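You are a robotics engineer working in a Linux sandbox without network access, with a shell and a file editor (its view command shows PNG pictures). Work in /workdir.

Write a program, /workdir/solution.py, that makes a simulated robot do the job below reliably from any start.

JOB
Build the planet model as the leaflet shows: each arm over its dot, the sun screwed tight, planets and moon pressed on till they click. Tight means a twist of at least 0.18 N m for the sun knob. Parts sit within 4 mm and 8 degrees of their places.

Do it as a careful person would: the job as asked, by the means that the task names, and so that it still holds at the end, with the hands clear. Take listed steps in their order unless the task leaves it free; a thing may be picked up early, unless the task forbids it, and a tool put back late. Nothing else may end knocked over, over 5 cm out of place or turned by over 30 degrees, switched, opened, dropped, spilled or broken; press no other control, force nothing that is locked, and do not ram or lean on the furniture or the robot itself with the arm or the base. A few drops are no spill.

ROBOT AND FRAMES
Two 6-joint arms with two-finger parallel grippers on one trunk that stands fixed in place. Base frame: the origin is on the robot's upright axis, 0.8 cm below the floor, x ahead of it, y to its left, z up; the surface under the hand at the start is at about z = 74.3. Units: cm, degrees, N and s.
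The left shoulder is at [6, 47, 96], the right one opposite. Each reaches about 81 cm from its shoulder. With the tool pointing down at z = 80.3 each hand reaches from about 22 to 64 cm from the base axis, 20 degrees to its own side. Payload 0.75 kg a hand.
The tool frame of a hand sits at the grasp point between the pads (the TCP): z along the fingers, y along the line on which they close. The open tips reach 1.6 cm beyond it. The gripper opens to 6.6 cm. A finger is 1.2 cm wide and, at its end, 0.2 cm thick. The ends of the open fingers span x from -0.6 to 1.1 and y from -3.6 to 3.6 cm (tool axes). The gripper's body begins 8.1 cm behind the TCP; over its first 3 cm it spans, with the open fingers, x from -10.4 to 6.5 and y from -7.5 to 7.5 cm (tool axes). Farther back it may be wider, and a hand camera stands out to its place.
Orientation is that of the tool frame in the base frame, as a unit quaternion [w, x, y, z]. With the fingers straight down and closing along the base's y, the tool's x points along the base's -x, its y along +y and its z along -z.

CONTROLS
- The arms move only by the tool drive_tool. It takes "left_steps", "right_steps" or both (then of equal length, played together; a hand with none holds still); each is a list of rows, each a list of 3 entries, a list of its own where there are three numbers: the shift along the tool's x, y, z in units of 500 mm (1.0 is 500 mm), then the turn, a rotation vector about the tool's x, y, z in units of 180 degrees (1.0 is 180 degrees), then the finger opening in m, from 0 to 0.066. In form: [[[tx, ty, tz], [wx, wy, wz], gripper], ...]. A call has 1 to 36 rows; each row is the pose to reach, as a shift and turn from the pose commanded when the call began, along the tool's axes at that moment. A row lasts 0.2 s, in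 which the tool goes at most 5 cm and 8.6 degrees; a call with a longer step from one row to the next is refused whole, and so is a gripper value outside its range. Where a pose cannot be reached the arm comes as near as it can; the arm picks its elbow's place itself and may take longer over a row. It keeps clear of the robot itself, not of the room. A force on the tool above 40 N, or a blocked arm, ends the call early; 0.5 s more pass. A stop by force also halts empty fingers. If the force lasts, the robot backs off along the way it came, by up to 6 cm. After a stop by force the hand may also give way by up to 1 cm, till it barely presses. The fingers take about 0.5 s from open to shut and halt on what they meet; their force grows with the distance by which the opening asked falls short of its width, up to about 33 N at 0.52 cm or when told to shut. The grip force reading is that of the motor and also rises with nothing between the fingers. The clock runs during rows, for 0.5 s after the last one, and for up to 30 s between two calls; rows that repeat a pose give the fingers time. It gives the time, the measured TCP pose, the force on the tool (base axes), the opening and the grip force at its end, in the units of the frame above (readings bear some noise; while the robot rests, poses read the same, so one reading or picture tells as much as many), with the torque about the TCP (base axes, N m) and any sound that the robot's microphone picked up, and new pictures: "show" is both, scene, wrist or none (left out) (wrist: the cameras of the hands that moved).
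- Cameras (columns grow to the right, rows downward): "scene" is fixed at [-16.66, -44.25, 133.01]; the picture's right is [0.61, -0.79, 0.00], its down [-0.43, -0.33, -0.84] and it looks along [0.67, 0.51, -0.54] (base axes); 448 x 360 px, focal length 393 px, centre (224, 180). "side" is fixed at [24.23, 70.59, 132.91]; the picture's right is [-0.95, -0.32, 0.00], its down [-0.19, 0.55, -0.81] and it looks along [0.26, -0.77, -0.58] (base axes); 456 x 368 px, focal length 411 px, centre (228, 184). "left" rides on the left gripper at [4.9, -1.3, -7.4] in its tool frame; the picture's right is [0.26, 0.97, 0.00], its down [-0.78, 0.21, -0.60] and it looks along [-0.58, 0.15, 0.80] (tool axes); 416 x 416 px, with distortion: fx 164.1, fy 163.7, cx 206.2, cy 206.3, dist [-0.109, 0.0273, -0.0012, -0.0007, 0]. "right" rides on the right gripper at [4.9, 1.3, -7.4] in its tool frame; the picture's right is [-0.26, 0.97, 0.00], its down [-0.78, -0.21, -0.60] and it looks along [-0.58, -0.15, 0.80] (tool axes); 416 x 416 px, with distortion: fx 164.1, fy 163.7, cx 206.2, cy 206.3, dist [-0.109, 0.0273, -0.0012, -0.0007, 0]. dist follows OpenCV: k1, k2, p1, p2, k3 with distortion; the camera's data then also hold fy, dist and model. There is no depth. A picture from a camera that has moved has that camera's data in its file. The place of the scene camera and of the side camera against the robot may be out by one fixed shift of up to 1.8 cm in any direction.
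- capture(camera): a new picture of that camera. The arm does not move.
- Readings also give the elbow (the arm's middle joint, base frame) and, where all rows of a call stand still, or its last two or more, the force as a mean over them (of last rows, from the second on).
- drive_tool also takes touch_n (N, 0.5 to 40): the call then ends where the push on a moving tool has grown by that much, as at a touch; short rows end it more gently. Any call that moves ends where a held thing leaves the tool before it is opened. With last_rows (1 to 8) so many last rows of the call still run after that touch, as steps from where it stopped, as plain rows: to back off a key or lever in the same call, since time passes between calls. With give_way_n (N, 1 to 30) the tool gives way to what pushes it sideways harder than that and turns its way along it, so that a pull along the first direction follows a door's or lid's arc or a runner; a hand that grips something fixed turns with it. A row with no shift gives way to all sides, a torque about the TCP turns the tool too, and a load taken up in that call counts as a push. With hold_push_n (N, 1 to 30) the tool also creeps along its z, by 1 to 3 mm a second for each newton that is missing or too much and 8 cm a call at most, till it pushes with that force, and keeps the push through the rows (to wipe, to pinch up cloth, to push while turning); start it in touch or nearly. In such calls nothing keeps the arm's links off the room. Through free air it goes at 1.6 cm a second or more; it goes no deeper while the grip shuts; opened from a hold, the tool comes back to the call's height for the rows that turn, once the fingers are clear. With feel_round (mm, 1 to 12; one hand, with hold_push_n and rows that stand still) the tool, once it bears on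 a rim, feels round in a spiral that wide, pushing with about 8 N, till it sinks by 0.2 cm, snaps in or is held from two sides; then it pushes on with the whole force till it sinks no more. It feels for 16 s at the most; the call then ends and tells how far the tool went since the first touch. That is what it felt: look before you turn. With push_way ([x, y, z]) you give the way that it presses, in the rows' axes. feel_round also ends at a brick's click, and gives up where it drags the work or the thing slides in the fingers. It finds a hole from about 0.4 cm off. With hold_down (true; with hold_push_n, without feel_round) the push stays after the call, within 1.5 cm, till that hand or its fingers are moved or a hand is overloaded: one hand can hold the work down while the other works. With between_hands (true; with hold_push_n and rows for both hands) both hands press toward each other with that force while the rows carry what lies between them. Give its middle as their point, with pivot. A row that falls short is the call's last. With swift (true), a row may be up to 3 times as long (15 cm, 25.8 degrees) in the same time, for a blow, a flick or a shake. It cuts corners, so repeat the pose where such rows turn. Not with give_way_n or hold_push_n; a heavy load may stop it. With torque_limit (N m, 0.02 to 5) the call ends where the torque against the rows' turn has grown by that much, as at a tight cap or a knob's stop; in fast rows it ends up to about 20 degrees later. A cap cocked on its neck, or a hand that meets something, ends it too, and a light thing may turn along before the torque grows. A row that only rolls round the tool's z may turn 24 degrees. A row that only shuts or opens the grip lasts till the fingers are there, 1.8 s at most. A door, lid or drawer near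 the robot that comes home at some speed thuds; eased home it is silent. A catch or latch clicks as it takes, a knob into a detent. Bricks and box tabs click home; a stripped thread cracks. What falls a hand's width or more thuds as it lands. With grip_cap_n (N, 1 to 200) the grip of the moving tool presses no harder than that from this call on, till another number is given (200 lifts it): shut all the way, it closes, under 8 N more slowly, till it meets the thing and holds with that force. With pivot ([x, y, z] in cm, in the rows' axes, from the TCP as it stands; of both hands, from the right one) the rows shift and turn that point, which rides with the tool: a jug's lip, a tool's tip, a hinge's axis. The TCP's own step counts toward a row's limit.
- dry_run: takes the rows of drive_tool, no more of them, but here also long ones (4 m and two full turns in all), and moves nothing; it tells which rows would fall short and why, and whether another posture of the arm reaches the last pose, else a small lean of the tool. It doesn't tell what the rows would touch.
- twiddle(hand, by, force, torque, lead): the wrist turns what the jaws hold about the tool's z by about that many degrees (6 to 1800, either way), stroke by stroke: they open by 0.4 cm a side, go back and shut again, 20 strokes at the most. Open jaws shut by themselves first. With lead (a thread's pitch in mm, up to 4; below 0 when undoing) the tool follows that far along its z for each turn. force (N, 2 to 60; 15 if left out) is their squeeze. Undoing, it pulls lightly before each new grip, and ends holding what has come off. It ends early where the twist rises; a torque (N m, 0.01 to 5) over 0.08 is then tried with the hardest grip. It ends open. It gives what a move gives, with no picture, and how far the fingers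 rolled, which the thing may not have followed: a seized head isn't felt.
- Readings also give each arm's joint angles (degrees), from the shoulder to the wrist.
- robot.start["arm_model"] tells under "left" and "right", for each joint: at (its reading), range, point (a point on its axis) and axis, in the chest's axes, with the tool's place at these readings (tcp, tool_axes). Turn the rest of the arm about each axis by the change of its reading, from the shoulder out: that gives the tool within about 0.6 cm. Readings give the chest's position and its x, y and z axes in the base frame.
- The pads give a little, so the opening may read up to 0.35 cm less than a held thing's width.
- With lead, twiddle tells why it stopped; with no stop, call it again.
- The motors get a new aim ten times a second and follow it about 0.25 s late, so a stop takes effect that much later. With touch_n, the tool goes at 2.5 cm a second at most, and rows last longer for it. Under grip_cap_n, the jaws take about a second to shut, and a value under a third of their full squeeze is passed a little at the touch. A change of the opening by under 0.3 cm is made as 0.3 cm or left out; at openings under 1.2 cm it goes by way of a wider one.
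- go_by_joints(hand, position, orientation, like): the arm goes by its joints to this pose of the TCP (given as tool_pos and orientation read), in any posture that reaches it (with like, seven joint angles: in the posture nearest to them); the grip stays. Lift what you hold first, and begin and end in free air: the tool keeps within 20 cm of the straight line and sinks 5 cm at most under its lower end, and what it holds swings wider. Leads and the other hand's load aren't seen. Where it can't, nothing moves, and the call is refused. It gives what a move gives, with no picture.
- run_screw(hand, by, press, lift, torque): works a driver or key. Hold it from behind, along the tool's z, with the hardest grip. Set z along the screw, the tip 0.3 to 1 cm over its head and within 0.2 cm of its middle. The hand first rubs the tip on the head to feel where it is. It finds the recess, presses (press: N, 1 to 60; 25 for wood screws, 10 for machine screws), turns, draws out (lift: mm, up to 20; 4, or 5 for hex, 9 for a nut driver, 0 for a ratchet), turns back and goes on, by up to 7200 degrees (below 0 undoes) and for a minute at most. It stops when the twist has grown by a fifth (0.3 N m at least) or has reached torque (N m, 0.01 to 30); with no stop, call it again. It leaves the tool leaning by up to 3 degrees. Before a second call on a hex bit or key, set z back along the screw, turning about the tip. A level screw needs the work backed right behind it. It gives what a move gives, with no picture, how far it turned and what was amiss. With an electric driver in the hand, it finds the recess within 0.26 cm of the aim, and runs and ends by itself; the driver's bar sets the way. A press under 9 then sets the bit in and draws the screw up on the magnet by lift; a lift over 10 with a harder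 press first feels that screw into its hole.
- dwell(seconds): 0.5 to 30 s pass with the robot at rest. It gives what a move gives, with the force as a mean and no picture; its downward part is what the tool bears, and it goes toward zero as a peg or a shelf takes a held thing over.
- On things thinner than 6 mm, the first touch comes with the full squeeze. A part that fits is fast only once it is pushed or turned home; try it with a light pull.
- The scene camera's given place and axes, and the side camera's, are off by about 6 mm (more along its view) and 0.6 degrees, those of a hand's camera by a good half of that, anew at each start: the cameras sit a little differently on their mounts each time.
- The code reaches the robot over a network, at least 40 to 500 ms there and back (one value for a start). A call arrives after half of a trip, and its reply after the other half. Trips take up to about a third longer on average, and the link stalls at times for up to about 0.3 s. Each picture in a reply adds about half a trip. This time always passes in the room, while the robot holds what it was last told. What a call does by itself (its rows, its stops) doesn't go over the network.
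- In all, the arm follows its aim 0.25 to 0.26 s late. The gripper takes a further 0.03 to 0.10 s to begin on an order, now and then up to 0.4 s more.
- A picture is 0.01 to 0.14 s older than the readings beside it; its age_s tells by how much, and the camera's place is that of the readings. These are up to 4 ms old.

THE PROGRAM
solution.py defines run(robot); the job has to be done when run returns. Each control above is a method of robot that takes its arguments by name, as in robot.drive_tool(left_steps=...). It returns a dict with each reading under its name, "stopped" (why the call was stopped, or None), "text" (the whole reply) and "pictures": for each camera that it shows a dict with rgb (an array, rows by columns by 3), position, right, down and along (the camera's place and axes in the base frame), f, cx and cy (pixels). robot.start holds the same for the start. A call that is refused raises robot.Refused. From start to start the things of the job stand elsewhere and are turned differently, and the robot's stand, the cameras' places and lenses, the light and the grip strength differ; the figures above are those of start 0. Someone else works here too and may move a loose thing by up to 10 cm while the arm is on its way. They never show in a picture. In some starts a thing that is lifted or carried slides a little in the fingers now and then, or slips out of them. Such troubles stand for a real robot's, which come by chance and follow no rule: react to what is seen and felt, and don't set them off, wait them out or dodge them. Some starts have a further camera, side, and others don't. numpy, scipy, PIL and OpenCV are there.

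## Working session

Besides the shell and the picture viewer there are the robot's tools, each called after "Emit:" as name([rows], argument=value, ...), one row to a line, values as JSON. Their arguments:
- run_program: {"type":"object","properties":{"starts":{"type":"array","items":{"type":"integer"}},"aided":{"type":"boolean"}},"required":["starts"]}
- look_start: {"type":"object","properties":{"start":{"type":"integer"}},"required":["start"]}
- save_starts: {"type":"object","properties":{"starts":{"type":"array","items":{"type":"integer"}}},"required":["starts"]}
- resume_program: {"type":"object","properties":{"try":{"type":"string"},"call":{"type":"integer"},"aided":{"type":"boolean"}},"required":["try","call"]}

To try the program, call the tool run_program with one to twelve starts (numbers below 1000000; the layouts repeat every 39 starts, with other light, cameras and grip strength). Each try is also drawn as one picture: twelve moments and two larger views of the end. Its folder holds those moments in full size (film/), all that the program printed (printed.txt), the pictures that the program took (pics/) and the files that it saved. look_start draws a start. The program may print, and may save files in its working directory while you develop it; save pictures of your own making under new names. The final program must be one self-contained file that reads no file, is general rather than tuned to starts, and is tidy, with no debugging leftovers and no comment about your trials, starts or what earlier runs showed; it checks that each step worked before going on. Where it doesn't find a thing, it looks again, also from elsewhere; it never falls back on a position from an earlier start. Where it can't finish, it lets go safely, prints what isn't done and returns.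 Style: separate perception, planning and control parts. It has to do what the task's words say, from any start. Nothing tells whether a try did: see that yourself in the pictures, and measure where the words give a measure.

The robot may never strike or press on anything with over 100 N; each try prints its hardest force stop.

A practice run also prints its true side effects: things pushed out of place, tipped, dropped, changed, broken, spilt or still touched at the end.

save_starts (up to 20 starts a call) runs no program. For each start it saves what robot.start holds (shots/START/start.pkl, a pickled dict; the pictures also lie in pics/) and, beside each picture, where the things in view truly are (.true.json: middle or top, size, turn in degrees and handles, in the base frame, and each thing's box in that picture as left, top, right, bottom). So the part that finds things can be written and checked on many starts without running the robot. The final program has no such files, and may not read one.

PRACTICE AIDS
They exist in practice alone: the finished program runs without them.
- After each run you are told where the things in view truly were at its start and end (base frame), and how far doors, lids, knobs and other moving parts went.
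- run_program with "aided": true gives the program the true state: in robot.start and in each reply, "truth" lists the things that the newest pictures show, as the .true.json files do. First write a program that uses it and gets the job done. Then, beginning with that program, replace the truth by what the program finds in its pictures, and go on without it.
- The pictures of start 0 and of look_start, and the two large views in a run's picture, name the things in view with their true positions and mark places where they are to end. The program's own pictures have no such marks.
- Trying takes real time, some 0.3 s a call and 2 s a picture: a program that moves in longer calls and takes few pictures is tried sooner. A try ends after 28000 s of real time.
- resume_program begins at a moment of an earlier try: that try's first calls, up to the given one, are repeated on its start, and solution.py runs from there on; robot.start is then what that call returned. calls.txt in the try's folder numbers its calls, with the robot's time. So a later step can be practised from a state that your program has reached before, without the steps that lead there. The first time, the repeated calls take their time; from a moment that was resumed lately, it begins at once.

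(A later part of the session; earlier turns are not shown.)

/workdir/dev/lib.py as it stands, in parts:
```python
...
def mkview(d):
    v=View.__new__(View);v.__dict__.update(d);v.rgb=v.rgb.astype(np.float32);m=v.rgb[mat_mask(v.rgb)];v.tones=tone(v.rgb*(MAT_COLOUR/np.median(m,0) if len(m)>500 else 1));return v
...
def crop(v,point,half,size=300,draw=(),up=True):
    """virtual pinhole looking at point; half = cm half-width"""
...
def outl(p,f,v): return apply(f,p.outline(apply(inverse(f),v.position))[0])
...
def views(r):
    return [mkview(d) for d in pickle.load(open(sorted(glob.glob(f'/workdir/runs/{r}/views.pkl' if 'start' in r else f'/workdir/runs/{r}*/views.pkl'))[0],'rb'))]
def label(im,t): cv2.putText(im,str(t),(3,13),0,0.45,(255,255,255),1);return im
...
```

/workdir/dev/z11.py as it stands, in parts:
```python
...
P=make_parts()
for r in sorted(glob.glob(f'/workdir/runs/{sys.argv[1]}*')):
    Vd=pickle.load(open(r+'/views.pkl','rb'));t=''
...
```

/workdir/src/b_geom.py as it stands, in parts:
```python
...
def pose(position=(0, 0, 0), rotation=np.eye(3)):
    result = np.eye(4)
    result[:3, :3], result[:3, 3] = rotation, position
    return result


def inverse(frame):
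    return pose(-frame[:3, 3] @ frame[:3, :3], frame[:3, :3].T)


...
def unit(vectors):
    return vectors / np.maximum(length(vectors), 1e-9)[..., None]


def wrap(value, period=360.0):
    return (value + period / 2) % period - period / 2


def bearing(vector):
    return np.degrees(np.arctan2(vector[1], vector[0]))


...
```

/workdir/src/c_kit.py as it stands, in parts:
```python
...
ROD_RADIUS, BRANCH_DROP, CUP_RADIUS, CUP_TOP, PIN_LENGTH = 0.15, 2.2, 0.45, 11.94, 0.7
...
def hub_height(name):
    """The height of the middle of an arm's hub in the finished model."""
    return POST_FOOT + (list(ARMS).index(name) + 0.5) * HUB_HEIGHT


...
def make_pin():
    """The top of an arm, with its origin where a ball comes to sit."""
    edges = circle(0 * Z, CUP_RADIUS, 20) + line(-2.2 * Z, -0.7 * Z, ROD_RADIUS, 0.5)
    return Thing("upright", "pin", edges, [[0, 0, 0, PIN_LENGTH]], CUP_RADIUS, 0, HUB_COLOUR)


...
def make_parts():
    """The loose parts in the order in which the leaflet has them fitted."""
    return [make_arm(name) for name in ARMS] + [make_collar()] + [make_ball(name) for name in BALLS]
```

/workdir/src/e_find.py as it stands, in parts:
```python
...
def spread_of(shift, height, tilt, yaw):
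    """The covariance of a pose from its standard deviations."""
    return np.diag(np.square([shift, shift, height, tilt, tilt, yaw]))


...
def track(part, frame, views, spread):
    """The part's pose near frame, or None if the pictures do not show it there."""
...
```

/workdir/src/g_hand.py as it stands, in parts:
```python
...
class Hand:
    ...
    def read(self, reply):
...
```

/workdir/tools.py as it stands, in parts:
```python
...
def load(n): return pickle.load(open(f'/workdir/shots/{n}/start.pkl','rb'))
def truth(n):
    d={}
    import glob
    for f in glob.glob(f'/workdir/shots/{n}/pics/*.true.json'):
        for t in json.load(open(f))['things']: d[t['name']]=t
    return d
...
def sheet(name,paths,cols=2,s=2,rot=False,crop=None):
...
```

```bash
cd /workdir; cat dev/rec.py; cat dev/lib.py | head -80; for s in 0; do echo == $s; sed -n '/^venus ball/,$p' runs/028_start$s/printed.txt | cut -c1-170 | grep -v '  fit\|  at \|closed' | head -90; done
```

```text
# ---- development recorder ----
import pickle as _pk, time as _time, traceback as _tb, sys as _sys
np.set_printoptions(precision=2, suppress=True, linewidth=170)
_VIEWS=[];D=print
class _Rec:
    def __init__(s, robot): s._r = robot; s.start = robot.start; s.Refused = robot.Refused; s.log = [('start', {}, robot.start)]; s.truth={}
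    def __getattr__(s, name):
        if name.startswith('__'): raise AttributeError(name)
        def f(**k):
            try: r = getattr(s._r, name)(**k)
            except s.Refused as e: s.log.append((name, k, str(e))); raise
            if r.get('truth') and name=='capture':
                T=r['truth'];T=T.get('things',T) if isinstance(T,dict) else T
                for t in T: s.truth[t['name']]=t
            s.log.append((name, k, r)); return r
        return f
_look=Surveyor.look
def _look2(s,hand):
    v=_look(s,hand);v.index=len(_VIEWS)
    _VIEWS.append(dict({k:x for k,x in v.__dict__.items() if k!='tones'},rgb=v.rgb.astype(np.uint8),side=hand.side,mount=hand.mount,width=hand.width,hold=hand.hold,load=str(hand.load),call=len(REC.log)-1,
        poses={str(t):t.pose for t in s.scene.parts+[s.scene.dial,s.scene.leaflet]},truth=dict(REC.truth),by=_sys._getframe(1).f_code.co_name,base=hand.calibration.base()))
    return v
Surveyor.look=_look2
def TR(p):
    t=REC.truth.get(str(p));return t and (t['centre'],t['yaw'],t['tilt'],t['foot_top_z'])
class _P(_pk.Pickler):
    def persistent_id(s,o):
        if o is REC: return 'REC'
        if isinstance(o,type) and globals().get(o.__name__) is o and o.__module__==__name__: return o.__name__
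class _U(_pk.Unpickler):
    def persistent_load(s,k): return globals()[k]
def SAVE(o,name):
    with open(f'ck_{name}.pkl','wb') as f: _P(f).dump(o)
    print('checkpoint',name,'call',sum(not isinstance(r,str) for _,_,r in REC.log)-1)
def LOAD(path): return _U(open(path,'rb')).load()
_run = run
def run(robot):
    global REC
    REC = _Rec(robot); t = _time.time()
    try: _run(REC)
    except Exception: _tb.print_exc(file=_sys.stdout); print('CRASH')
    finally:
        _pk.dump(REC.log, open('log.pkl', 'wb')); _pk.dump(_VIEWS, open('views.pkl', 'wb')); print('real', round(_time.time() - t), 'cpu', round(_time.process_time()), 'views', len(_VIEWS)); print(' ' * 2600)
import sys,glob,pickle,time
sys.path.insert(0,'/workdir')
from tools import *
for f in sorted(glob.glob('/workdir/src/*.py')): exec(compile(open(f).read(),f,'exec'))
np.set_printoptions(precision=2, suppress=True, linewidth=170)
def getlog(r):
    return pickle.load(open(sorted(glob.glob(f'/workdir/runs/{r}*/log.pkl'))[0] if 'start' not in r else f'/workdir/runs/{r}/log.pkl','rb'))
class Fake:
    class Refused(Exception): pass
    def __init__(s,log): s.start=log[0][2]
def frames(log,side,stand=None):
    h=Hand(Fake(log),side,pose([-50,0,-74.3]) if stand is None else stand);out=[]
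    for n,k,r in log[1:]:
        if isinstance(r,str): continue
        if f'{side}_tool_pos' in r: h.read(r)
        if side in (r.get('pictures') or {}): out.append((h.joints.copy(),h.width,View(r['pictures'][side])))
    return h,out
def mkview(d):
    v=View.__new__(View);v.__dict__.update(d);v.rgb=v.rgb.astype(np.float32);m=v.rgb[mat_mask(v.rgb)];v.tones=tone(v.rgb*(MAT_COLOUR/np.median(m,0) if len(m)>500 else 1));return v
def sv(n):
    o=pickle.load(open(f'/workdir/tmp/sv{n}.pkl','rb'))
    return [mkview(d) for d in o['left']+o['right']],o
def crop(v,point,half,size=300,draw=(),up=True):
    """virtual pinhole looking at point; half = cm half-width"""
    a=unit(point-v.position);r=unit(np.cross(a,Z)) if abs(a[2])<.98 else unit(np.cross(a,X));d=np.cross(a,r)
    g=np.linspace(-half,half,size);P=point+g[None,:,None]*r+g[:,None,None]*d
    im=cv2.remap(v.rgb,v.project(P).astype(np.float32),None,cv2.INTER_CUBIC).clip(0,255).astype(np.uint8)
    for k,Q in enumerate(draw):
        w=Q-v.position;w=w*length(point-v.position)/(w@a)[:,None]
        for x,y in np.c_[w@r,w@d]/half*(size-1)/2+(size-1)/2:
            if abs(x)<1e4 and abs(y)<1e4: cv2.circle(im,(int(round(x)),int(round(y))),1 if size>330 else 0,[(255,0,255),(0,255,255),(255,0,0)][k%3],-1)
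    return im
def outl(p,f,v): return apply(f,p.outline(apply(inverse(f),v.position))[0])
def true_pose(t,M):
    p=[p for p in make_parts() if str(p)==t['name']][0]
    c=np.array([*t['centre'][:2],t['foot_top_z'][0]+p.foot])
    if p.kind=='arm': c-=(t['size'][0]/2-1.3)*spoke(t['yaw'])
    return M@pose(c,turn(Z*t['yaw']))
def true_world(n):
    T=truth(n);st=load(n);d=T['star dial']
    class R: start=st
    M=pose([-50,0,-d['foot_top_z'][0]]);H=[Hand(R,s,M) for s in('left','right')]
    for h in H: h.joints=h.home
    sc=Scene();sc.dial.pose=M@pose([*d['centre'][:2],d['foot_top_z'][0]],turn(Z*d['yaw']));sc.mat[1,2]=-.8
    for p in sc.parts:
        if str(p) in T: p.pose=true_pose(T[str(p)],M)
    return sc,H,Planner(sc,H)
def views(r):
    return [mkview(d) for d in pickle.load(open(sorted(glob.glob(f'/workdir/runs/{r}/views.pkl' if 'start' in r else f'/workdir/runs/{r}*/views.pkl'))[0],'rb'))]
def label(im,t): cv2.putText(im,str(t),(3,13),0,0.45,(255,255,255),1);return im
def moves(r,S=None):
    L=getlog(r.replace('_','_start'));H={h.side:h for h in S.hands} if S else {s:Hand(Fake(L),s,pose()) for s in('left','right')};C={s:h.linkage.forward(h.command) for s,h in H.items()};out=[]
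    for i,(n,k,rep) in enumerate(L):
        if isinstance(rep,str): continue
        if n=='go_by_joints':
            C[k['hand']]=pose(k['position'],Rotation.from_quat(np.roll(k['orientation'],-1)).as_matrix());H[k['hand']].read(rep)
        if n=='drive_tool':
            s='left' if 'left_steps' in k else 'right';h=H[s];j0=h.joints;h.read(rep)
            P=[C[s]]+[C[s]@pose(np.array(a)*50,turn(np.array(b)*180)) for a,b,g in k[s+'_steps']];C[s]=P[-1]
            out.append(dict(i=i,side=s,cmd=np.array([h.linkage.solve(p) for p in P]),j0=j0,j=h.joints,w=h.linkage.weight(h.joints),F=h.force,T=np.array(rep[s+'_torque']),open=k[s+'_steps'][-1][2],h=h,rep=rep,k=k))
    return out
REC=None;D=print
def TR(p): return None
class _U(pickle.Unpickler):
    def persistent_load(s,k): return globals()[k]
def ck(r,name): return _U(open(f"/workdir/runs/{r.replace('_','_start')}/ck_{name}.pkl",'rb')).load()
def why(S,p,frame):
    pl=S.planner
    for h in S.hands:
        sp=np.r_[pl.surroundings(h,p,parked=True),p.spheres(frame)[length(p.body[:,:3])>1.3]]
        for c,g in pl.grasps(p,frame):
            t=frame@g;q=h.calibration.joints(t);q2=h.calibration.joints(shifted(t,Z*pl.rise(p,frame)))
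            if q is None: continue
            boxes,_=gripper_shape(round(p.span+1.2,1));gap=box_gaps(apply(inverse(t),sp[:,:3]),boxes).min(1)-sp[:,3]
            print(h.side,'lean %.0f yb %.0f'%(np.degrees(np.arcsin(g[2,0])),bearing(g[:,1])),np.round(q),'%.1f %.1f'%(pl.strain(h,q),pl.strain(h,q2)),'gap %.2f'%gap.min(),sp[gap.argmin()],'%.1f'%pl.station_cost(h,p,frame,g,pl.surroundings(h,p,parked=True),pl.rise(p,frame)))
def plan_map(S,name='a'):
    im=np.full((700,1000,3),255,np.uint8);c=S.scene.dial.pose[:3,3];f=lambda p:(int(500-(p[1]-c[1])*10),int(400-(p[0]-c[0])*10))
    cv2.rectangle(im,f(S.scene.mat[0]),f(S.scene.mat[1]),(0,150,0))
    for s in S.scene.obstacles(): cv2.circle(im,f(s),int(s[3]*10),(255,0,0) if s[3]==.25 and s[2]==.25 else (0,0,0))
    return im
== 0
venus ball right lean 30 yb -90 cost 1.7 True 904.1
  hold 126 True [-0.03 -0.01  0.    0.    0.    0.  ] 1.78 ([29.1, 11.4, 82.7], -84.0, 1, [81.5, 83.8])
  pin [ 0.03 -0.04 -0.12  0.72  1.32 -1.1 ] merit 0.46 [127, 128]
  hold 129 True [-0. -0.  0.  0. -0.  0.] 1.78 ([50.2, -6.4, 89.1], -98.0, 1, [87.9, 90.3])
  hover [ 0.01  0.04  0.94  0.19 -0.04 -0.11]
  dip [-0.04  0.    0.21 -0.24  0.49 -0.1 ] [-10.   -7.4   3. ]
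  in [-0.01  0.03  0.19  0.34  0.43 -0.06] [ 5.4  3.3 11.1]
  push 3 [ 0.09  0.15  0.27  0.79 -0.4  -0.27] [ 7.3  5.4 11.5] 0.59
  push 6 [ 0.06 -0.08  0.25  0.49  0.08 -0.22] [-7.5 -5.7 11.8] 0.6
  push 9 [ 0.12 -0.14  0.24  0.15 -0.18 -0.13] [ 2.2 -1.6 16.8] 0.61
  !! snap None
  push 12 [ 0.09 -0.1   0.19  0.25 -0.21 -0.08] [ 7.5  3.6 22. ] 0.61
  end ([50.2, -6.4, 88.2], -98.0, 0, [87.0, 89.3]) ([45.9, -3.5, 81.4], -93.0, 0, [75.1, 87.8])
checkpoint mercuryball call 617
  inspect mercury ball (array([-0.02,  0.01,  0.05, -0.  , -0.  , -0.1 ]), np.float64(1.146304185256014), np.float64(0.0)) [132, 133, 134, 135] 4 ([29.8, -0.5, 76.1], -17
  axis [-0.01 -0.02  1.  ] tilt 1 ev -2.0/-2.6
mercury ball right lean 22 yb -90 cost 5.6 True 1001.9
  hold 139 True [ 0.05 -0.01 -0.   -0.    0.    0.  ] 1.39 ([29.8, -0.2, 82.6], -175.0, 1, [81.6, 83.6])
  pin [ 0.03 -0.01  0.05  0.24  0.44  0.  ] merit 0.71 [140, 141]
  hold 142 True [0.   0.01 0.   0.   0.   0.  ] 1.39 ([42.7, -1.4, 89.2], -113.0, 0, [88.2, 90.1])
  hover [ 0.03  0.08  0.99  0.16 -0.05  0.07]
  dip [-0.03  0.08  0.35 -0.69  0.24 -0.02] [ -6.2 -12.1   0.8]
  in [-0.05  0.09  0.01 -0.12  0.35 -0.21] [ 9.7 14.4  2. ]
  push 3 [ 0.02 -0.01 -0.01  0.16  0.02  0.13] [ 2.   2.9 11.5] 0.61
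  push 6 [-0.05 -0.04 -0.01 -0.1   0.03  0.18] [-0.3 -1.3 14.4] 0.62
  !! snap None
  push 9 [-0.09 -0.08 -0.14 -0.42  0.01  0.18] [ 1.   0.8 17. ] 0.66
  end ([42.7, -1.4, 88.0], -105.0, 0, [87.0, 88.9]) ([45.9, -3.5, 81.4], -93.0, 0, [75.1, 87.8])
checkpoint marsball call 679
  inspect mars ball (array([ 0.02, -0.03,  0.04,  0.  , -0.  ,  0.02]), np.float64(1.2551745356605604), np.float64(0.0)) [145, 146, 147, 148] 4 ([32.4, 32.1, 76.2], -6.0,
  axis [ 0.03 -0.31  0.95] tilt 18 ev 2.3/-1.7
mars ball left lean 35 yb -90 cost 2.2 True 1080.6
  hold 152 True [ 0.02  0.04 -0.    0.    0.   -0.  ] 1.57 ([32.9, 31.9, 82.3], -4.0, 2, [81.3, 83.4])
  pin [ 0.04 -0.03 -0.13 -0.52  0.85 -0.  ] merit 0.57 [153, 154]
  hold 155 True [ 0.01  0.04 -0.   -0.   -0.   -0.  ] 1.57 ([53.8, -0.1, 90.2], 72.0, 2, [89.1, 91.3])
  hover [ 0.2  -0.16  1.27 -0.24 -0.35 -0.04]
  dip [ 0.33 -0.38  0.75 -0.35 -0.07 -0.1 ] [-14.1  11.4   1. ]
  in [ 0.46 -0.32  0.69 -0.48 -0.76 -0.07] [ 15.1 -14.1   0. ]
  hold 156 True [-0.03 -0.03  0.    0.    0.   -0.  ] 1.57 ([53.4, 0.2, 89.3], 72.0, 1, [88.2, 90.3])
  hover [ 0.44 -0.46  2.04 -1.31 -1.24 -0.1 ]
  dip [ 0.6  -0.54  0.46 -0.77 -0.53 -0.04] [-14.6  11.8  -0.8]
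  in [ 0.4  -0.35  0.14 -0.49 -0.37 -0.07] [ 17.5 -15.1  -3.2]
  !! thud None
Setback: the mars ball is not where it was
checkpoint marsball1 call 760
  on seat? False ([53.1, -5.0, 77.8], -142.0, 146, [76.3, 79.3])
Stopped: the mars ball is nowhere to be seen
Not done: mars ball, moon ball, earth ball, saturn ball, jupiter ball
real 2074 cpu 68 views 197
                                                                                                                                                                          
```

```bash
cd /workdir; for s in 11 12 14 18 28 30; do echo == $s; sed -n '/^venus ball/,$p' runs/028_start$s/printed.txt | grep -v '  fit\|  at \|closed\|  hold\|  axis\|inspect\|checkpoint' | awk '/  push/{p=$0;next} {if(p){print p;p=""}; print}' | cut -c1-110 | head -62 | sed 's/  */ /g'; done
```

```text
== 11
venus ball left lean -25 yb -90 cost 8.4 True 978.3
 pin [-0.01 -0.02 0.04 -0.23 -0.44 -0. ] merit 0.80 [132, 133]
 hover [ 0.06 -0.03 1.1 -0.16 -0.39 -0.1 ]
 dip [ 0.03 -0.01 0.5 0.1 -0.05 -0.12] [-2.4 0.7 3.7]
 in [-0.04 -0.01 0.05 0.11 -0.01 -0.2 ] [ 5.5 -6.1 7.5]
 push 3 [ 0.1 -0.01 0.11 -0.31 -0.43 -0.05] [ 5.6 -5.5 8.6] 0.51
 !! snap None
 push 6 [-0.02 0.03 0.05 -0.07 -0.12 -0.06] [ 4.9 -4.5 11.8] 0.51
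 end ([53.5, 3.6, 86.7], -152.0, 0, [85.5, 87.8]) ([49.1, 6.5, 79.9], -93.0, 0, [73.6, 86.3])
mercury ball right lean 30 yb -90 cost 2.4 False 1056.3
 put ([39.0, -8.1, 74.5], -106.0, 0, [73.6, 75.5])
mercury ball left lean 35 yb -90 cost 2.7 True 1036.9
 pin [ 0.02 0.01 -0.06 -0.47 -0.88 -0. ] merit 0.57 [156, 157]
 hover [ 0.04 -0.07 1.04 -0.41 -0.21 0.18]
 dip [-0.01 -0.02 0.28 0.09 0.26 0.12] [-3.1 5.3 1.8]
 in [ 0.03 -0.04 0.11 -0.05 -0.42 -0.01] [ 1.6 -2.9 8.7]
 !! snap None
 push 3 [ 0.1 0.04 0.02 -0.33 -0.34 0.26] [ 6.6 -7.7 12.6] 0.62
 end ([45.9, 8.6, 86.5], -72.0, 0, [85.5, 87.4]) ([49.1, 6.5, 79.9], -93.0, 0, [73.6, 86.3])
mars ball left lean 30 yb -90 cost 1.9 True 1183.1
 pin [ 0.09 -0.09 -0.06 -0.26 0.42 -0.68] merit 0.64 [169, 170]
 hover [ 0.01 0.02 1. 0.09 -0.17 -0.08]
 dip [ 0. 0. 0.33 0.33 0.06 -0.28] [-1.8 1.3 2.9]
 in [ 0.06 0. 0.19 0.06 -0.1 0.15] [ 1.6 -2.5 8.7]
 push 12 [-0.08 0.07 0.17 0.18 0.05 0.17] [-1.2 0.9 18.7] 0.39
 !! snap None
 push 15 [-0.05 0.09 0.13 -0.01 0.29 0.36] [-8.2 6.5 20.4] 0.39
 end ([56.7, 10.2, 86.6], -30.0, 0, [85.5, 87.6]) ([49.1, 6.5, 79.9], -93.0, 0, [73.6, 86.3])
moon ball right lean 30 yb -90 cost 3.4 True 1257.2
 pin [-0.04 -0.04 -0.03 0. -0. 0. ] merit 0.56 [182, 183]
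 hover [ 0.04 0. 1.09 0.19 -0.06 0.01]
 dip [-0.09 0.02 0.56 -0.04 0.59 -0.1 ] [ -8.1 -10.3 5.7]
 in [-0.08 0.16 0.19 -0.04 0.24 0.02] [1.7 0.2 4.2]
 push 6 [ 0.03 -0.01 0.19 -0.06 -0.28 -0.15] [-8.8 11.1 8.3] 0.43
 !! snap None
 push 9 [ 0.02 0.01 0.1 -0.08 -0.26 -0.13] [ 5.1 -8.8 17.6] 0.43
 end ([40.4, 2.0, 86.4], -105.0, 0, [85.5, 87.2]) ([49.1, 6.5, 79.9], -93.0, 0, [73.6, 86.3])
earth ball right lean 30 yb -90 cost 2.9 True 1326.0
 pin [-0.04 -0.04 -0.28 1.32 -2.13 0. ] merit 0.43 [195, 196]
 hover [ 0.06 0.07 0.98 0.45 -0. 0.03]
 dip [0.07 0.09 0.44 0.43 0.07 0.11] [0.3 1.7 5.2]
 in [ 0.08 0.11 0.42 0.35 -0.7 0.38] [4.8 7.6 9.3]
 push 3 [ 0.18 0.11 0.47 0.55 -0.44 0.13] [ 5.5 6.3 10.9] 0.51
 !! snap None
 push 6 [ 0.07 0.09 0.36 0.3 -0.43 0.23] [ 3.7 5.1 14.2] 0.55
 end ([43.0, 3.4, 86.7], -180.0, 0, [85.5, 88.0]) ([49.1, 6.5, 79.9], -93.0, 0, [73.6, 86.3])
saturn ball left lean 30 yb -90 cost 3.4 True 1410.9
 pin [ 0.11 -0.07 0.11 0.5 0.02 -0.99] merit 0.51 [208, 209]
 hover [-0.01 0.01 0.99 -0.15 -0.11 -0.05]
 dip [-0.03 0.02 0.19 0.24 0.36 -0.21] [-4.4 4.5 0.5]
 in [ 0. -0.02 0.13 0.09 0.2 -0.19] [-0.1 0.4 8.4]
 push 6 [ 0.11 0.07 0.09 0.05 -0.11 0.23] [ 4.5 -1.3 13.1] 0.55
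 !! snap None
 push 9 [ 0.08 0.09 0. 0.07 -0.06 0.23] [ 2. -0.1 16.2] 0.55
 end ([49.8, 18.0, 87.0], 163.0, 0, [85.6, 88.5]) ([49.1, 6.5, 79.9], -93.0, 0, [73.6, 86.3])
Traceback (most recent call last):
 File "solution.py", line 2029, in run
 try: _run(REC)
 ~~~~^^^^^
 File "solution.py", line 1968, in run
 stage()
 ~~~~~^^
== 12
venus ball left lean 22 yb -90 cost 3.5 True 928.0
 pin [ 0.04 -0.06 -0.1 0.71 1.32 -0. ] merit 0.62 [124, 125]
 hover [ 0.01 -0.11 0.86 -0.57 -0.1 0.2 ]
 dip [-0.02 -0.09 0.67 -0.5 -0.03 0.16] [ 2.1 -1.9 6.2]
 in [ 0.01 -0.1 0.67 -0.58 -0.1 0.15] [ 2.5 -2.8 8.3]
 hover [ 0.04 -0.02 1. -0.12 -0.31 -0.13]
 dip [-0.03 0.01 0.62 -0.05 -0.13 -0.19] [ 2.4 -2. 6.4]
 !! snap None
 in [-0.04 0.05 0.11 0.15 -0.08 -0.3 ] [ 5.6 -5.9 9.3]
mercury ball right lean 40 yb -90 cost 3.3 True 1013.1
 pin [-0.01 -0.03 0. 0. -0. 0. ] merit 0.57 [136, 137]
 hover [-0.03 0.04 1.04 0.13 0.11 -0.06]
 dip [ 0.01 -0.04 0.51 -0.25 0.24 0. ] [ -5.4 -11.2 4.1]
 in [ 0.03 -0.04 0.12 -0.09 0.36 -0.12] [2.2 4.7 8.1]
 push 6 [ 0.07 -0.07 0.04 -0.1 -0.17 0.02] [-2.9 5.4 10.3] 0.54
 !! snap None
 push 9 [ 0.05 -0.02 -0.05 0.1 -0.02 0.04] [-5.7 7.1 12. ] 0.54
 end ([44.1, 5.6, 86.5], -19.0, 0, [85.6, 87.5]) ([47.6, 4.1, 80.0], -84.0, 0, [73.7, 86.3])
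mars ball left lean 30 yb -90 cost 1.9 True 1092.9
 pin [ 0.01 -0.02 0.01 0. -0. -0.68] merit 0.53 [149, 150]
 hover [ 0.08 -0.03 0.99 -0.13 -0.4 -0.17]
 dip [-0.01 -0.05 0.41 -0.01 0.17 -0.16] [-3.1 2. 3.5]
 in [-0.03 0.01 0.05 0.07 0.28 -0.05] [ 1.8 -1. 6.8]
 push 6 [0.02 0.13 0.07 0.03 0.01 0.15] [-3.6 2.8 11.3] 0.42
 !! snap None
 push 9 [-0.05 0.1 0.01 -0. 0.2 0.23] [ 1. 0.3 15.3] 0.41
 end ([54.4, 9.0, 86.7], -156.0, 0, [85.6, 87.7]) ([47.6, 4.1, 80.0], -84.0, 0, [73.7, 86.3])
Stopped: there is no way to bring the moon ball to its seat
Not done: moon ball, earth ball, saturn ball, jupiter ball
real 1909 cpu 61 views 158
 
== 14
venus ball right lean 40 yb -90 cost 4.4 True 477.7
 pin [ 0.01 -0.06 0.02 -0. -0. -1.1 ] merit 0.60 [118, 119]
 hover [-0.02 0.01 0.91 0.15 0.09 -0.17]
 dip [-0.09 -0.12 0.12 -0.57 0.65 -0.08] [-14.6 -9.5 1.1]
 in [ 0.06 -0.02 0.12 -0.05 0.13 -0.02] [5.3 2.8 9.7]
 !! thud None
Setback: the venus ball is not where it was
 on seat? False ([49.4, 5.3, 77.4], 59.0, 65, [75.8, 79.0])
Stopped: the venus ball is nowhere to be seen
Not done: venus ball, mercury ball, mars ball, moon ball, earth ball, saturn ball, jupiter ball
real 1914 cpu 62 views 161
 
== 18
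venus ball left lean 22 yb -90 cost 3.3 True 1098.4
 pin [ 0.02 -0.01 -0.03 0.24 0.44 1.1 ] merit 0.62 [125, 126]
 hover [ 0.01 -0. 0.88 0.09 -0.28 -0.28]
 dip [-0.09 -0.03 0.2 0.14 0.21 -0.28] [ 1.4 -0.7 3.9]
 in [-0.02 -0.05 0.04 -0.04 -0.19 -0.32] [ 7. -7.3 10. ]
 !! snap None
 push 3 [-0.03 0.06 0.11 0.09 0.27 0.13] [-3.4 4.1 9.5] 0.53
 end ([55.3, 4.3, 87.2], -152.0, 0, [86.0, 88.3]) ([50.7, 6.7, 80.4], -86.0, 0, [74.1, 86.7])
Setback: the mercury ball is not where it was
 found mercury ball [ 7.77 -20.25 1.1 ] [ 4.11 -25.28 0. ] tilt 0 ([58.7, -19.3, 75.0], 34.0, 0, [74.1
mercury ball right lean 35 yb -90 cost 1.3 False 1244.1
 put ([34.8, 13.8, 75.0], 82.0, 0, [74.1, 76.0])
mercury ball left lean 30 yb -90 cost 2.4 True 1318.2
 pin [ 0.06 0.1 0. -0. 0. -3.02] merit 0.64 [157, 158]
 hover [ 0. 0.13 0.96 0.2 -0.12 0.07]
 dip [-0.04 0.08 0.55 0.38 -0. 0.04] [-4.4 5.9 5.9]
 in [-0.03 -0.03 0.05 -0.19 -0.23 -0.09] [ 2.8 -3.8 6.7]
 !! snap None
 push 3 [-0.18 0.02 -0.06 0.07 0.05 -0.3 ] [ 7.1 -7.8 10.5] 0.6
 end ([47.3, 8.5, 86.9], 49.0, 0, [86.0, 87.9]) ([50.6, 6.7, 80.4], -86.0, 0, [74.1, 86.7])
mars ball left lean 30 yb -90 cost 1.9 True 1407.0
 pin [ 0.01 0.02 -0.07 -0.26 0.43 -0. ] merit 0.64 [170, 171]
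 hover [ 0.01 -0.06 1.12 -0.22 -0.09 0.08]
 dip [-0.08 0.01 0.35 -0.14 0.27 0.24] [ 1.9 -0.7 4.7]
 in [-0.06 -0. 0.19 -0.35 0.19 0.47] [ 5.8 -2.7 8.6]
 push 6 [ 0.12 0.12 0.11 -0.08 -0.21 0.34] [ 5.2 -2.5 11.4] 0.57
 !! snap None
 push 9 [-0.01 0.1 0.03 0.01 0.12 0.24] [ 4.8 -1.6 15.8] 0.6
 end ([57.6, 11.4, 87.1], 74.0, 0, [86.0, 88.1]) ([50.6, 6.7, 80.4], -86.0, 0, [74.1, 86.7])
moon ball right lean 56 yb 99 cost 4.9 False 1486.2
 put ([43.1, -8.1, 74.7], 22.0, 76, [73.6, 75.8])
moon ball right lean -50 yb -11 cost 1.5 False 1576.1
 put ([51.1, -20.5, 74.9], 121.0, 0, [74.1, 75.7])
moon ball right lean 30 yb -90 cost 3.3 True 1642.8
 pin [-0.04 0.03 0.09 -0.26 0.43 0. ] merit 0.60 [205, 206]
 hover [ 0.02 -0.01 1.01 0.42 0.12 -0.29]
 dip [-0.04 -0.01 0.2 -0.04 0.47 -0.16] [-0.8 -1.4 2.1]
 in [-0.05 -0.01 -0.04 -0.13 -0.16 -0.06] [1.9 2.8 5.6]
 push 6 [ 0.15 0.05 -0.05 -0.16 -0.53 0.43] [ 2.4 5.1 13. ] 0.45
 !! snap None
 push 9 [-0.01 0.03 -0.14 -0.34 -0.21 0.36] [-0.3 -0.7 13.6] 0.45
 end ([42.5, 1.2, 86.8], 165.0, 0, [86.0, 87.7]) ([50.7, 6.7, 80.4], -86.0, 0, [74.1, 86.7])
earth ball right lean 30 yb -90 cost 1.6 True 1726.3
 pin [ 0.01 0.03 0. -0. -0. 0. ] merit 0.54 [218, 219]
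 hover [ 0.1 0.16 1.27 0.47 -0.31 0.12]
 dip [ 0.12 0.16 0.45 -0.05 0.02 0.08] [-6.9 -8.6 4.5]
 in [ 0.2 0.22 0.41 0.1 -0.23 0.15] [ 2.3 3.4 12. ]
Setback: the earth ball is not where it was
 on seat? False ([67.4, -5.4, 74.2], -109.0, 65, [72.6, 75.8])
 found earth ball [16.53 -7.07 1.4 ] [-4.97 2.48 0. ] tilt 0 ([67.4, -5.4, 74.2], -109.0, 65, [72.6, 75.8
Stopped: there is no way to bring the earth ball to its seat
Not done: earth ball, saturn ball, jupiter ball
real 2693 cpu 125 views 244
 
== 28
venus ball left lean 35 yb -90 cost 3.4 False 1006.4
 put ([38.8, -7.7, 75.7], -57.0, 0, [74.5, 76.8])
venus ball right lean 40 yb -90 cost 4.9 True 1065.4
 pin [ 0.1 -0.02 -0.22 1.02 2.28 1.1 ] merit 0.55 [148, 149]
 hover [ 0.02 0.06 0.99 0.11 -0.1 0.01]
 dip [ 0.03 0.1 0.78 0.22 0.05 -0.1 ] [-13.7 -8.5 3.4]
 in [ 0.11 0.23 0.73 0.61 -0.33 -0.01] [3.7 1.5 9.7]
 hover [-0. -0.01 0.98 0.29 -0.08 -0.22]
 dip [ 0.03 -0.03 0.73 0.14 -0.04 -0.39] [-7.2 -5.8 4.2]
 in [ 0.04 -0.02 0.73 0.22 -0.2 -0.05] [-1. -1. 8.7]
 hover [-0.03 -0.05 1.14 0.2 -0.37 0.13]
 dip [-0.04 -0.02 0.72 0.22 -0.08 0. ] [-14.2 -8.5 4.3]
 in [-0.01 -0. 0.71 0.19 -0.03 -0.05] [-4. -2.6 9.7]
 hover [ 0.17 0.02 1.13 0.02 -0.38 0.16]
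 dip [ 0.16 0.04 0.71 -0.12 -0.19 0.13] [-14.2 -9.8 2.5]
 in [ 0.21 0.08 0.69 0.39 -0.21 0.16] [3.5 1.6 9.3]
 hover [-0. 0.14 1.01 0.24 -0.17 -0.07]
 dip [ 0.02 0.14 0.76 0.19 -0.13 -0.16] [-6.7 -4. 4.7]
 in [ 0.07 0.19 0.73 0.45 -0.36 -0.07] [ 0.4 -0.3 9. ]
 hover [-0.12 -0.16 1.01 0.18 -0.2 0. ]
 dip [-0.16 -0.16 0.7 0.04 0.02 0.02] [-12.1 -8.4 5.3]
 in [-0.11 -0.1 0.71 0.31 -0.37 0.3 ] [-7.4 -2.9 7.7]
 hover [ 0.02 -0. 1.17 -0.12 -0.34 0.32]
 dip [-0.07 0.01 0.69 -0.3 0.14 0.4 ] [-10.7 -6.1 5. ]
 in [ 0.08 0.11 0.65 0.18 -0.33 0.26] [1.8 1.2 7.7]
 hover [-0.13 0.25 0.91 0.28 -0.03 -0.22]
 dip [-0.15 0.28 0.65 0.26 0.16 -0.08] [-12.9 -9. 3.7]
 in [-0.14 0.3 0.64 0.18 -0.15 0.36] [-1.4 0.1 8.6]
 hover [-0.01 0.02 1.08 0.18 -0.14 0.12]
 dip [-0. 0.1 0.64 0.28 0.06 0.02] [-13.5 -7.6 4.4]
 in [ 0.07 0.15 0.6 0.47 -0.11 -0.17] [ 5.8 1.9 10. ]
 hover [ 0.25 0.01 0.96 0.22 -0.04 -0.05]
 dip [ 0.23 0.01 0.69 0.25 0.25 -0.12] [-4.6 -3. 4.8]
 in [ 0.3 0.06 0.65 0.25 -0.3 0.07] [-5.7 -3.5 10.6]
 hover [ 0.02 0.03 1.01 0.15 -0.14 -0.05]
 dip [-0.05 0.07 0.68 0.18 0.22 -0.04] [-8.4 -5.9 5.4]
 in [ 0.01 0.17 0.65 0.5 -0.01 0.01] [-8. -4.6 7.9]
Setback: the venus ball does not go over its pin
venus ball right lean 40 yb -90 cost 3.1 True 1171.8
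 pin [ 0.08 -0.07 -0.27 1.22 2.74 -1.1 ] merit 0.54 [161, 162]
 hover [ 0.03 -0.01 1.15 -0.04 0.11 0.14]
 dip [-0.01 -0.18 0.17 -0.32 0.78 -0.02] [-13.7 -8.4 2. ]
 in [ 0.2 -0.15 0.04 0.12 0.27 -0.38] [6.1 2.3 8.5]
 !! thud None
 push 6 [-0.39 -0.25 -1.63 -1.32 1.09 0.48] [10.3 5. -3.7] 0.54
 end ([74.9, -3.2, 74.8], -63.0, 126, [73.0, 76.6]) ([55.1, -1.6, 80.9], -86.0, 0, [74.5, 87.2])
Setback: the venus ball does not click
 push 6 [-0.49 -0.35 -1.88 -1.44 1.6 0.35] [1.8 1.1 3.3] 0.45
 end ([74.9, -3.2, 74.8], -63.0, 126, [73.0, 76.6]) ([55.1, -1.6, 80.9], -86.0, 0, [74.5, 87.2])
Setback: the venus ball does not click
 push 6 [-0.43 -0.39 -1.66 -1.4 1.75 -0.01] [-2.3 -1. -4.4] 0.51
 end ([74.9, -3.2, 74.8], -63.0, 126, [73.0, 76.6]) ([55.1, -1.6, 80.9], -86.0, 0, [74.5, 87.2])
Setback: the venus ball does not click
 push 6 [-0.57 -0.35 -1.83 -1.54 1.62 0.49] [ 2.6 2. -5.1] 0.42
 end ([74.9, -3.2, 74.8], -63.0, 126, [73.0, 76.6]) ([55.1, -1.6, 80.9], -86.0, 0, [74.5, 87.2])
Setback: the venus ball does not click
 push 6 [-0.41 -0.2 -1.72 -1.13 1.34 0.34] [-3.5 -2.8 2. ] 0.45
 end ([74.9, -3.2, 74.8], -63.0, 126, [73.0, 76.6]) ([55.1, -1.6, 80.9], -86.0, 0, [74.5, 87.2])
Setback: the venus ball does not click
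 push 6 [-0.37 -0.3 -1.62 -1.29 1.4 0.29] [11.3 7.2 -3.2] 0.48
 end ([74.9, -3.2, 74.8], -63.0, 126, [73.0, 76.6]) ([55.1, -1.6, 80.9], -86.0, 0, [74.5, 87.2])
Setback: the venus ball does not click
== 30
venus ball left lean 22 yb -90 cost 2.8 True 1089.8
 pin [ 0.04 -0.08 -0.2 1.16 2.21 -0. ] merit 0.65 [126, 127]
 hover [ 0.07 -0.01 1.04 -0.05 -0.26 -0.15]
 dip [-0.12 0. 0.34 0.33 0.35 -0.17] [-8.5 8.6 1.9]
 in [-0.04 -0.06 0.28 -0.13 -0.07 0.08] [ 3.6 -5.7 11.8]
 push 30 [-0.22 0.06 0.23 0.21 0.16 0.11] [-2.5 1.7 38.1] 0.59
 end ([50.6, 2.0, 87.3], -25.0, 0, [86.2, 88.5]) ([45.9, 4.3, 80.6], -86.0, 0, [74.3, 86.9])
Setback: the venus ball does not click
 push 12 [ 0.02 -0.08 0.26 -0.19 -0.2 0.02] [ 5.3 -7.4 19.8] 0.47
 !! snap None
 push 15 [ 0.02 -0.07 0.26 -0.25 -0.14 0.06] [ 7.7 -9.6 22.2] 0.47
 end ([50.6, 2.0, 87.4], -25.0, 0, [86.2, 88.5]) ([45.9, 4.3, 80.6], -86.0, 0, [74.3, 86.9])
Setback: the mercury ball is not where it was
Traceback (most recent call last):
 File "solution.py", line 2029, in run
 try: _run(REC)
 ~~~~^^^^^
 File "solution.py", line 1968, in run
 stage()
 ~~~~~^^
 File "solution.py", line 1952, in build
 self.fit(part)
 ~~~~~~~~^^^^^^
 File "solution.py", line 1937, in fit
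 self.advance(part)
 ~~~~~~~~~~~~^^^^^^
 File "solution.py", line 1923, in advance
 return self.search(part)
 ~~~~~~~~~~~^^^^^^
 File "solution.py", line 1665, in search
 for found, frame in find_parts(missing, mosaic, scene.obstacles()).items():
 ~~~~~~~~~~^^^^^^^^^^^^^^^^^^^^^^^^^^^^^^^^^^^^
 File "solution.py", line 940, in find_parts
 for frame in look_alikes(part, mosaic, 9 if part.kind == "hub" else 5):
 ~~~~~~~~~~~^^^^^^^^^^^^^^^^^^^^^^^^^^^^^^^^^^^^^^^^^^^^^^
 File "solution.py", line 902, in look_alikes
 for point in mosaic.discs(part.colour, radius, height, count):
 ~~~~~~~~~~~~^^^^^^^^^^^^^^^^^^^^^^^^^^^^^^^^^^^^
 File "solution.py", line 791, in discs
 layer = self.layer(height)
 File "solution.py", line 786, in layer
 self.layers[height] = cv2.GaussianBlur(np.take_along_axis(stack, middle, 0)[0], (0, 0), 0.7)
 ~~~~~~~~~~~~~~~~~~^^^^^^^^^^^^^^^^^^
IndexError: index 0 is out of bounds for axis 0 with size 0
CRASH
real 1907 cpu 54 views 133
 
```

```bash
cd /workdir; cat dev/show.py; cat > /tmp/a.py <<'E'
exec(open('/workdir/dev/lib.py').read())
ims=[]
for r,idx in (('028_start14',(118,119,120,121)),('028_start28',(148,149,150,151))):
    V=pickle.load(open(f'/workdir/runs/{r}/views.pkl','rb'))
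    for i in idx:
        v=mkview(V[i]);arm=v.poses['venus arm'];p=arm@pose([5.2,0,CUP_TOP-hub_height('venus')])
        ims.append(label(crop(v,p[:3,3],3.0,400,[outl(make_pin(),p,v)]),f'{r[-2:]} {i} {v.by}'))
        print(i,v.by,v.located,v.position-p[:3,3],v.truth['venus ball']['centre'],v.truth['venus ball']['tilt'],v.truth['venus arm']['centre'],v.truth['venus arm']['tilt'],v.truth['venus arm']['yaw'],v.truth['star dial']['centre'],v.truth['star dial']['yaw'])
sheet('a',ims,4,1)
E
python3 /tmp/a.py
```

```text
from lib import *
parts={str(p):p for p in make_parts()};ims=[];s=float(sys.argv[1])
for a in sys.argv[2:]:
    if '_' in a: V=views(a.replace('_','_start'));continue
    i=int(a)%len(V)
    v=V[i];nx=V[min(i+1,len(V)-1)];im=cv2.resize(((v.rgb/255)**.8*255).astype(np.uint8),None,fx=s,fy=s,interpolation=cv2.INTER_CUBIC)
    for n,p in parts.items():
        f=v.pose@inverse(v.mount)@(nx.hold if nx.load==n else v.hold) if v.load==n else nx.poses[n]
        if f is None: continue
        if v.load==n: print(i,n,'support %.2f likeness %.2f'%(edge_support(p,f,[v]).mean(),likeness(p,f,[v])),len(edge_support(p,f,[v])))
        for x,y in (v.project(outl(p,f,v))+.5)*s-.5:
            if abs(x)+abs(y)<1e4: cv2.circle(im,(int(round(x)),int(round(y))),0,(255,0,255))
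    ims.append(label(im[:int(s*300)].copy(),f'{i} {v.by} {v.located}'))
sheet('a',ims,min(len(ims),int(1560/416/s)),1)
118 set_on_pin True [ 1.47 -5.86 14.94] [52.4, -6.7, 92.4] 0 [49.6, -1.0, 85.0] 0 -29.0 [47.7, 0.0, 81.2] -89.0
119 set_on_pin True [ 2.23  0.33 15.95] [53.4, -0.5, 93.4] 1 [49.6, -1.0, 85.0] 0 -29.0 [47.7, 0.0, 81.2] -89.0
120 check_hold True [ 1.32 -1.99 11.82] [52.3, -2.8, 89.3] 1 [49.6, -1.0, 85.0] 0 -29.0 [47.7, 0.0, 81.2] -89.0
121 press True [ 1.21  0.14 15.38] [49.4, 5.3, 77.4] 65 [49.6, -1.0, 85.0] 0 -29.0 [47.7, 0.0, 81.2] -89.0
148 set_on_pin True [-1.96 -5.07 16.41] [57.5, -6.7, 92.8] 0 [57.0, -2.6, 84.7] 0 -27.0 [55.1, -1.7, 80.9] -86.0
149 set_on_pin True [ 1.07 -0.11 16.64] [60.8, -1.8, 93.0] 1 [57.0, -2.6, 84.7] 0 -27.0 [55.1, -1.7, 80.9] -86.0
150 check_hold True [ 0.29 -2.22 12.05] [59.8, -3.9, 88.4] 0 [57.0, -2.6, 84.7] 0 -27.0 [55.1, -1.7, 80.9] -86.0
151 check_hold True [ 0.3  -2.32 12.06] [59.7, -4.0, 88.4] 5 [57.0, -2.6, 84.7] 0 -27.0 [55.1, -1.7, 80.9] -86.0
```

View /workdir/tmp/a.png

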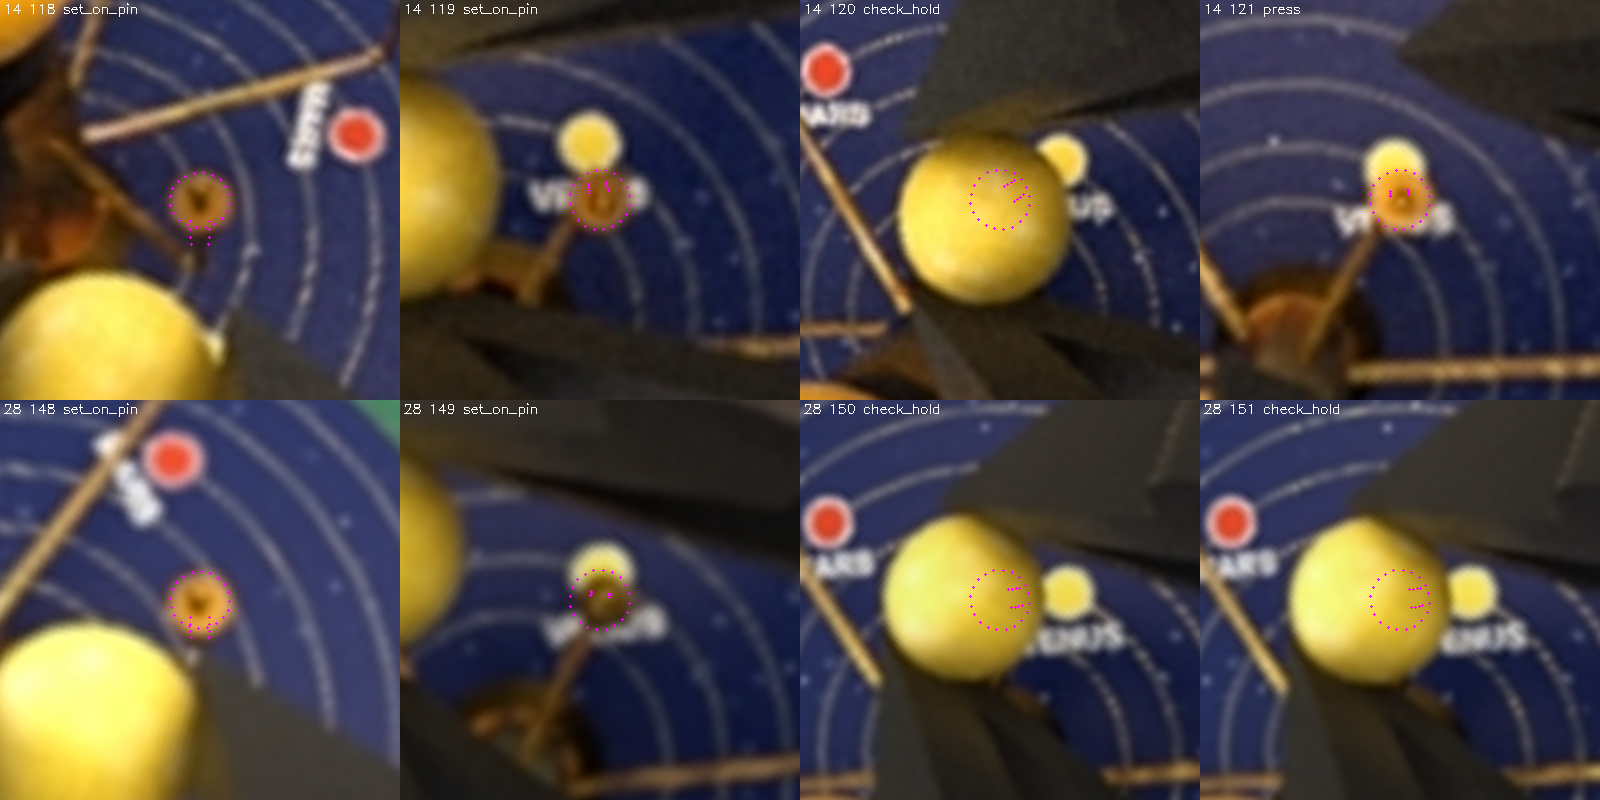

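```bash
cd /workdir; cat > dev/y1.py <<'E'
from lib import *
for r in sorted(glob.glob(f'/workdir/runs/{sys.argv[1]}*')):
    V=pickle.load(open(f'{r}/views.pkl','rb'));n=0
    for i,v in enumerate(V[:-1]):
        if v['by']=='check_hold' and ('ball' in v['load'] or 'knob' in v['load']):
            w=mkview(v);p=[p for p in make_parts() if str(p)==v['load']][0]
            f=v['pose']@inverse(v['mount'])@v['hold']
            if f[2,3]<11: n=0;continue
            n+=1
            if n>1: continue
            f=track(p,f,[w],spread_of(.15,.05,.3,3))
            if f is None: print('none');continue
            d=v['poses']['star dial'];T=v['truth'];td=T['star dial'];tb=T[v['load']]
            e=f[:3,3]-d[:3,3]
            t=np.r_[np.subtract(tb['centre'][:2],td['centre'][:2]),tb['foot_top_z'][0]+p.foot-td['foot_top_z'][0]]
            print(r[-2:],i,v['load'][:5],v['side'][0],e-t,'tilt',tb['tilt'],'sight',unit(v['pose'][:3,3]-f[:3,3])[:2],'hold',v['hold'][:3,3],'%.1f'%wrap(bearing(d[:3,0])-td['yaw']))
E
cd dev; python3 y1.py 028
```

```text
t0 99 sun k r [-0.02 -0.01  0.09] tilt 0 sight [ 0.16 -0.04] hold [ 0.44 -0.02  0.93] 4.2
t0 129 venus r [0.24 0.34 0.03] tilt 1 sight [0.14 0.01] hold [ 0.42 -0.03  0.86] 4.2
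t0 142 mercu r [-0.15 -0.21  0.02] tilt 0 sight [ 0.15 -0.13] hold [ 0.33 -0.04  0.8 ] 4.5
t0 155 mars  l [-0.29  0.65  0.05] tilt 2 sight [0.03 0.16] hold [0.38 0.01 1.11] 4.2
11 103 sun k l [-0.03 -0.01  0.02] tilt 1 sight [0.13 0.14] hold [0.49 0.05 0.97] 5.5
11 134 venus l [0.28 0.44 0.01] tilt 0 sight [-0.77  0.22] hold [0.15 0.   0.87] 5.0
11 158 mercu l [-0.14 -0.28  0.04] tilt 1 sight [-0.13  0.17] hold [0.34 0.02 0.91] 4.8
11 171 mars  l [-0.36  0.6   0.  ] tilt 0 sight [-0.06  0.18] hold [ 0.42 -0.    0.85] 5.0
11 184 moon  r [ 0.4  -0.71  0.01] tilt 1 sight [ 0.13 -0.  ] hold [ 0.35 -0.03  1.05] 5.0
11 197 earth r [ 0.24 -0.44  0.04] tilt 0 sight [ 0.04 -0.13] hold [0.38 0.03 1.  ] 5.0
11 210 satur l [-1.07 -0.    0.07] tilt 0 sight [-0.05  0.17] hold [0.29 0.06 0.92] 5.0
12 96 sun k l [ 0.02 -0.01  0.08] tilt 0 sight [0.04 0.1 ] hold [ 0.48 -0.02  0.86] -5.2
12 126 venus l [-0.24 -0.37  0.01] tilt 0 sight [0.16 0.05] hold [0.45 0.   0.85] -4.5
12 138 mercu r [0.14 0.37 0.04] tilt 0 sight [-0.24 -0.12] hold [0.44 0.02 0.86] -4.5
12 151 mars  l [ 0.36 -0.53  0.06] tilt 0 sight [0.11 0.06] hold [0.43 0.02 0.82] -4.5
14 84 sun k r [0.02 0.06 0.06] tilt 0 sight [ 0.13 -0.12] hold [ 0.34 -0.01  0.87] 1.0
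14 120 venus r [-0.01  0.15 -0.4 ] tilt 1 sight [ 0.13 -0.19] hold [-0.08 -0.09  1.33] 0.5
18 98 sun k l [0.1  0.02 0.14] tilt 0 sight [-0.17  0.21] hold [ 0.4  -0.01  0.89] -1.8
18 127 venus l [-0.2  -0.22 -0.04] tilt 0 sight [0.15 0.1 ] hold [ 0.45 -0.02  0.97] -2.8
18 159 mercu l [0.19 0.17 0.02] tilt 0 sight [-0.06  0.16] hold [ 0.4  -0.02  0.94] -2.8
18 172 mars  l [ 0.08 -0.24  0.09] tilt 0 sight [0.11 0.13] hold [ 0.39 -0.01  0.96] -2.8
18 207 moon  r [-0.12  0.38  0.01] tilt 0 sight [-0.   -0.13] hold [ 0.25 -0.01  1.07] -2.5
18 220 earth r [-0.11  0.33 -0.02] tilt 1 sight [ 0.04 -0.13] hold [0.31 0.04 0.92] -2.5
28 98 sun k r [-0.    0.01  0.01] tilt 1 sight [-0.04 -0.15] hold [ 0.54 -0.02  0.75] 2.2
28 150 venus r [ 0.11  0.18 -0.13] tilt 0 sight [ 0.02 -0.23] hold [ 0.37 -0.    0.94] 2.0
30 91 sun k r [0.01 0.06 0.16] tilt 0 sight [-0.12 -0.15] hold [ 0.44 -0.03  0.85] -1.5
30 128 venus l [-0.1  -0.21  0.02] tilt 0 sight [0.18 0.06] hold [ 0.35 -0.    0.82] -1.8
```

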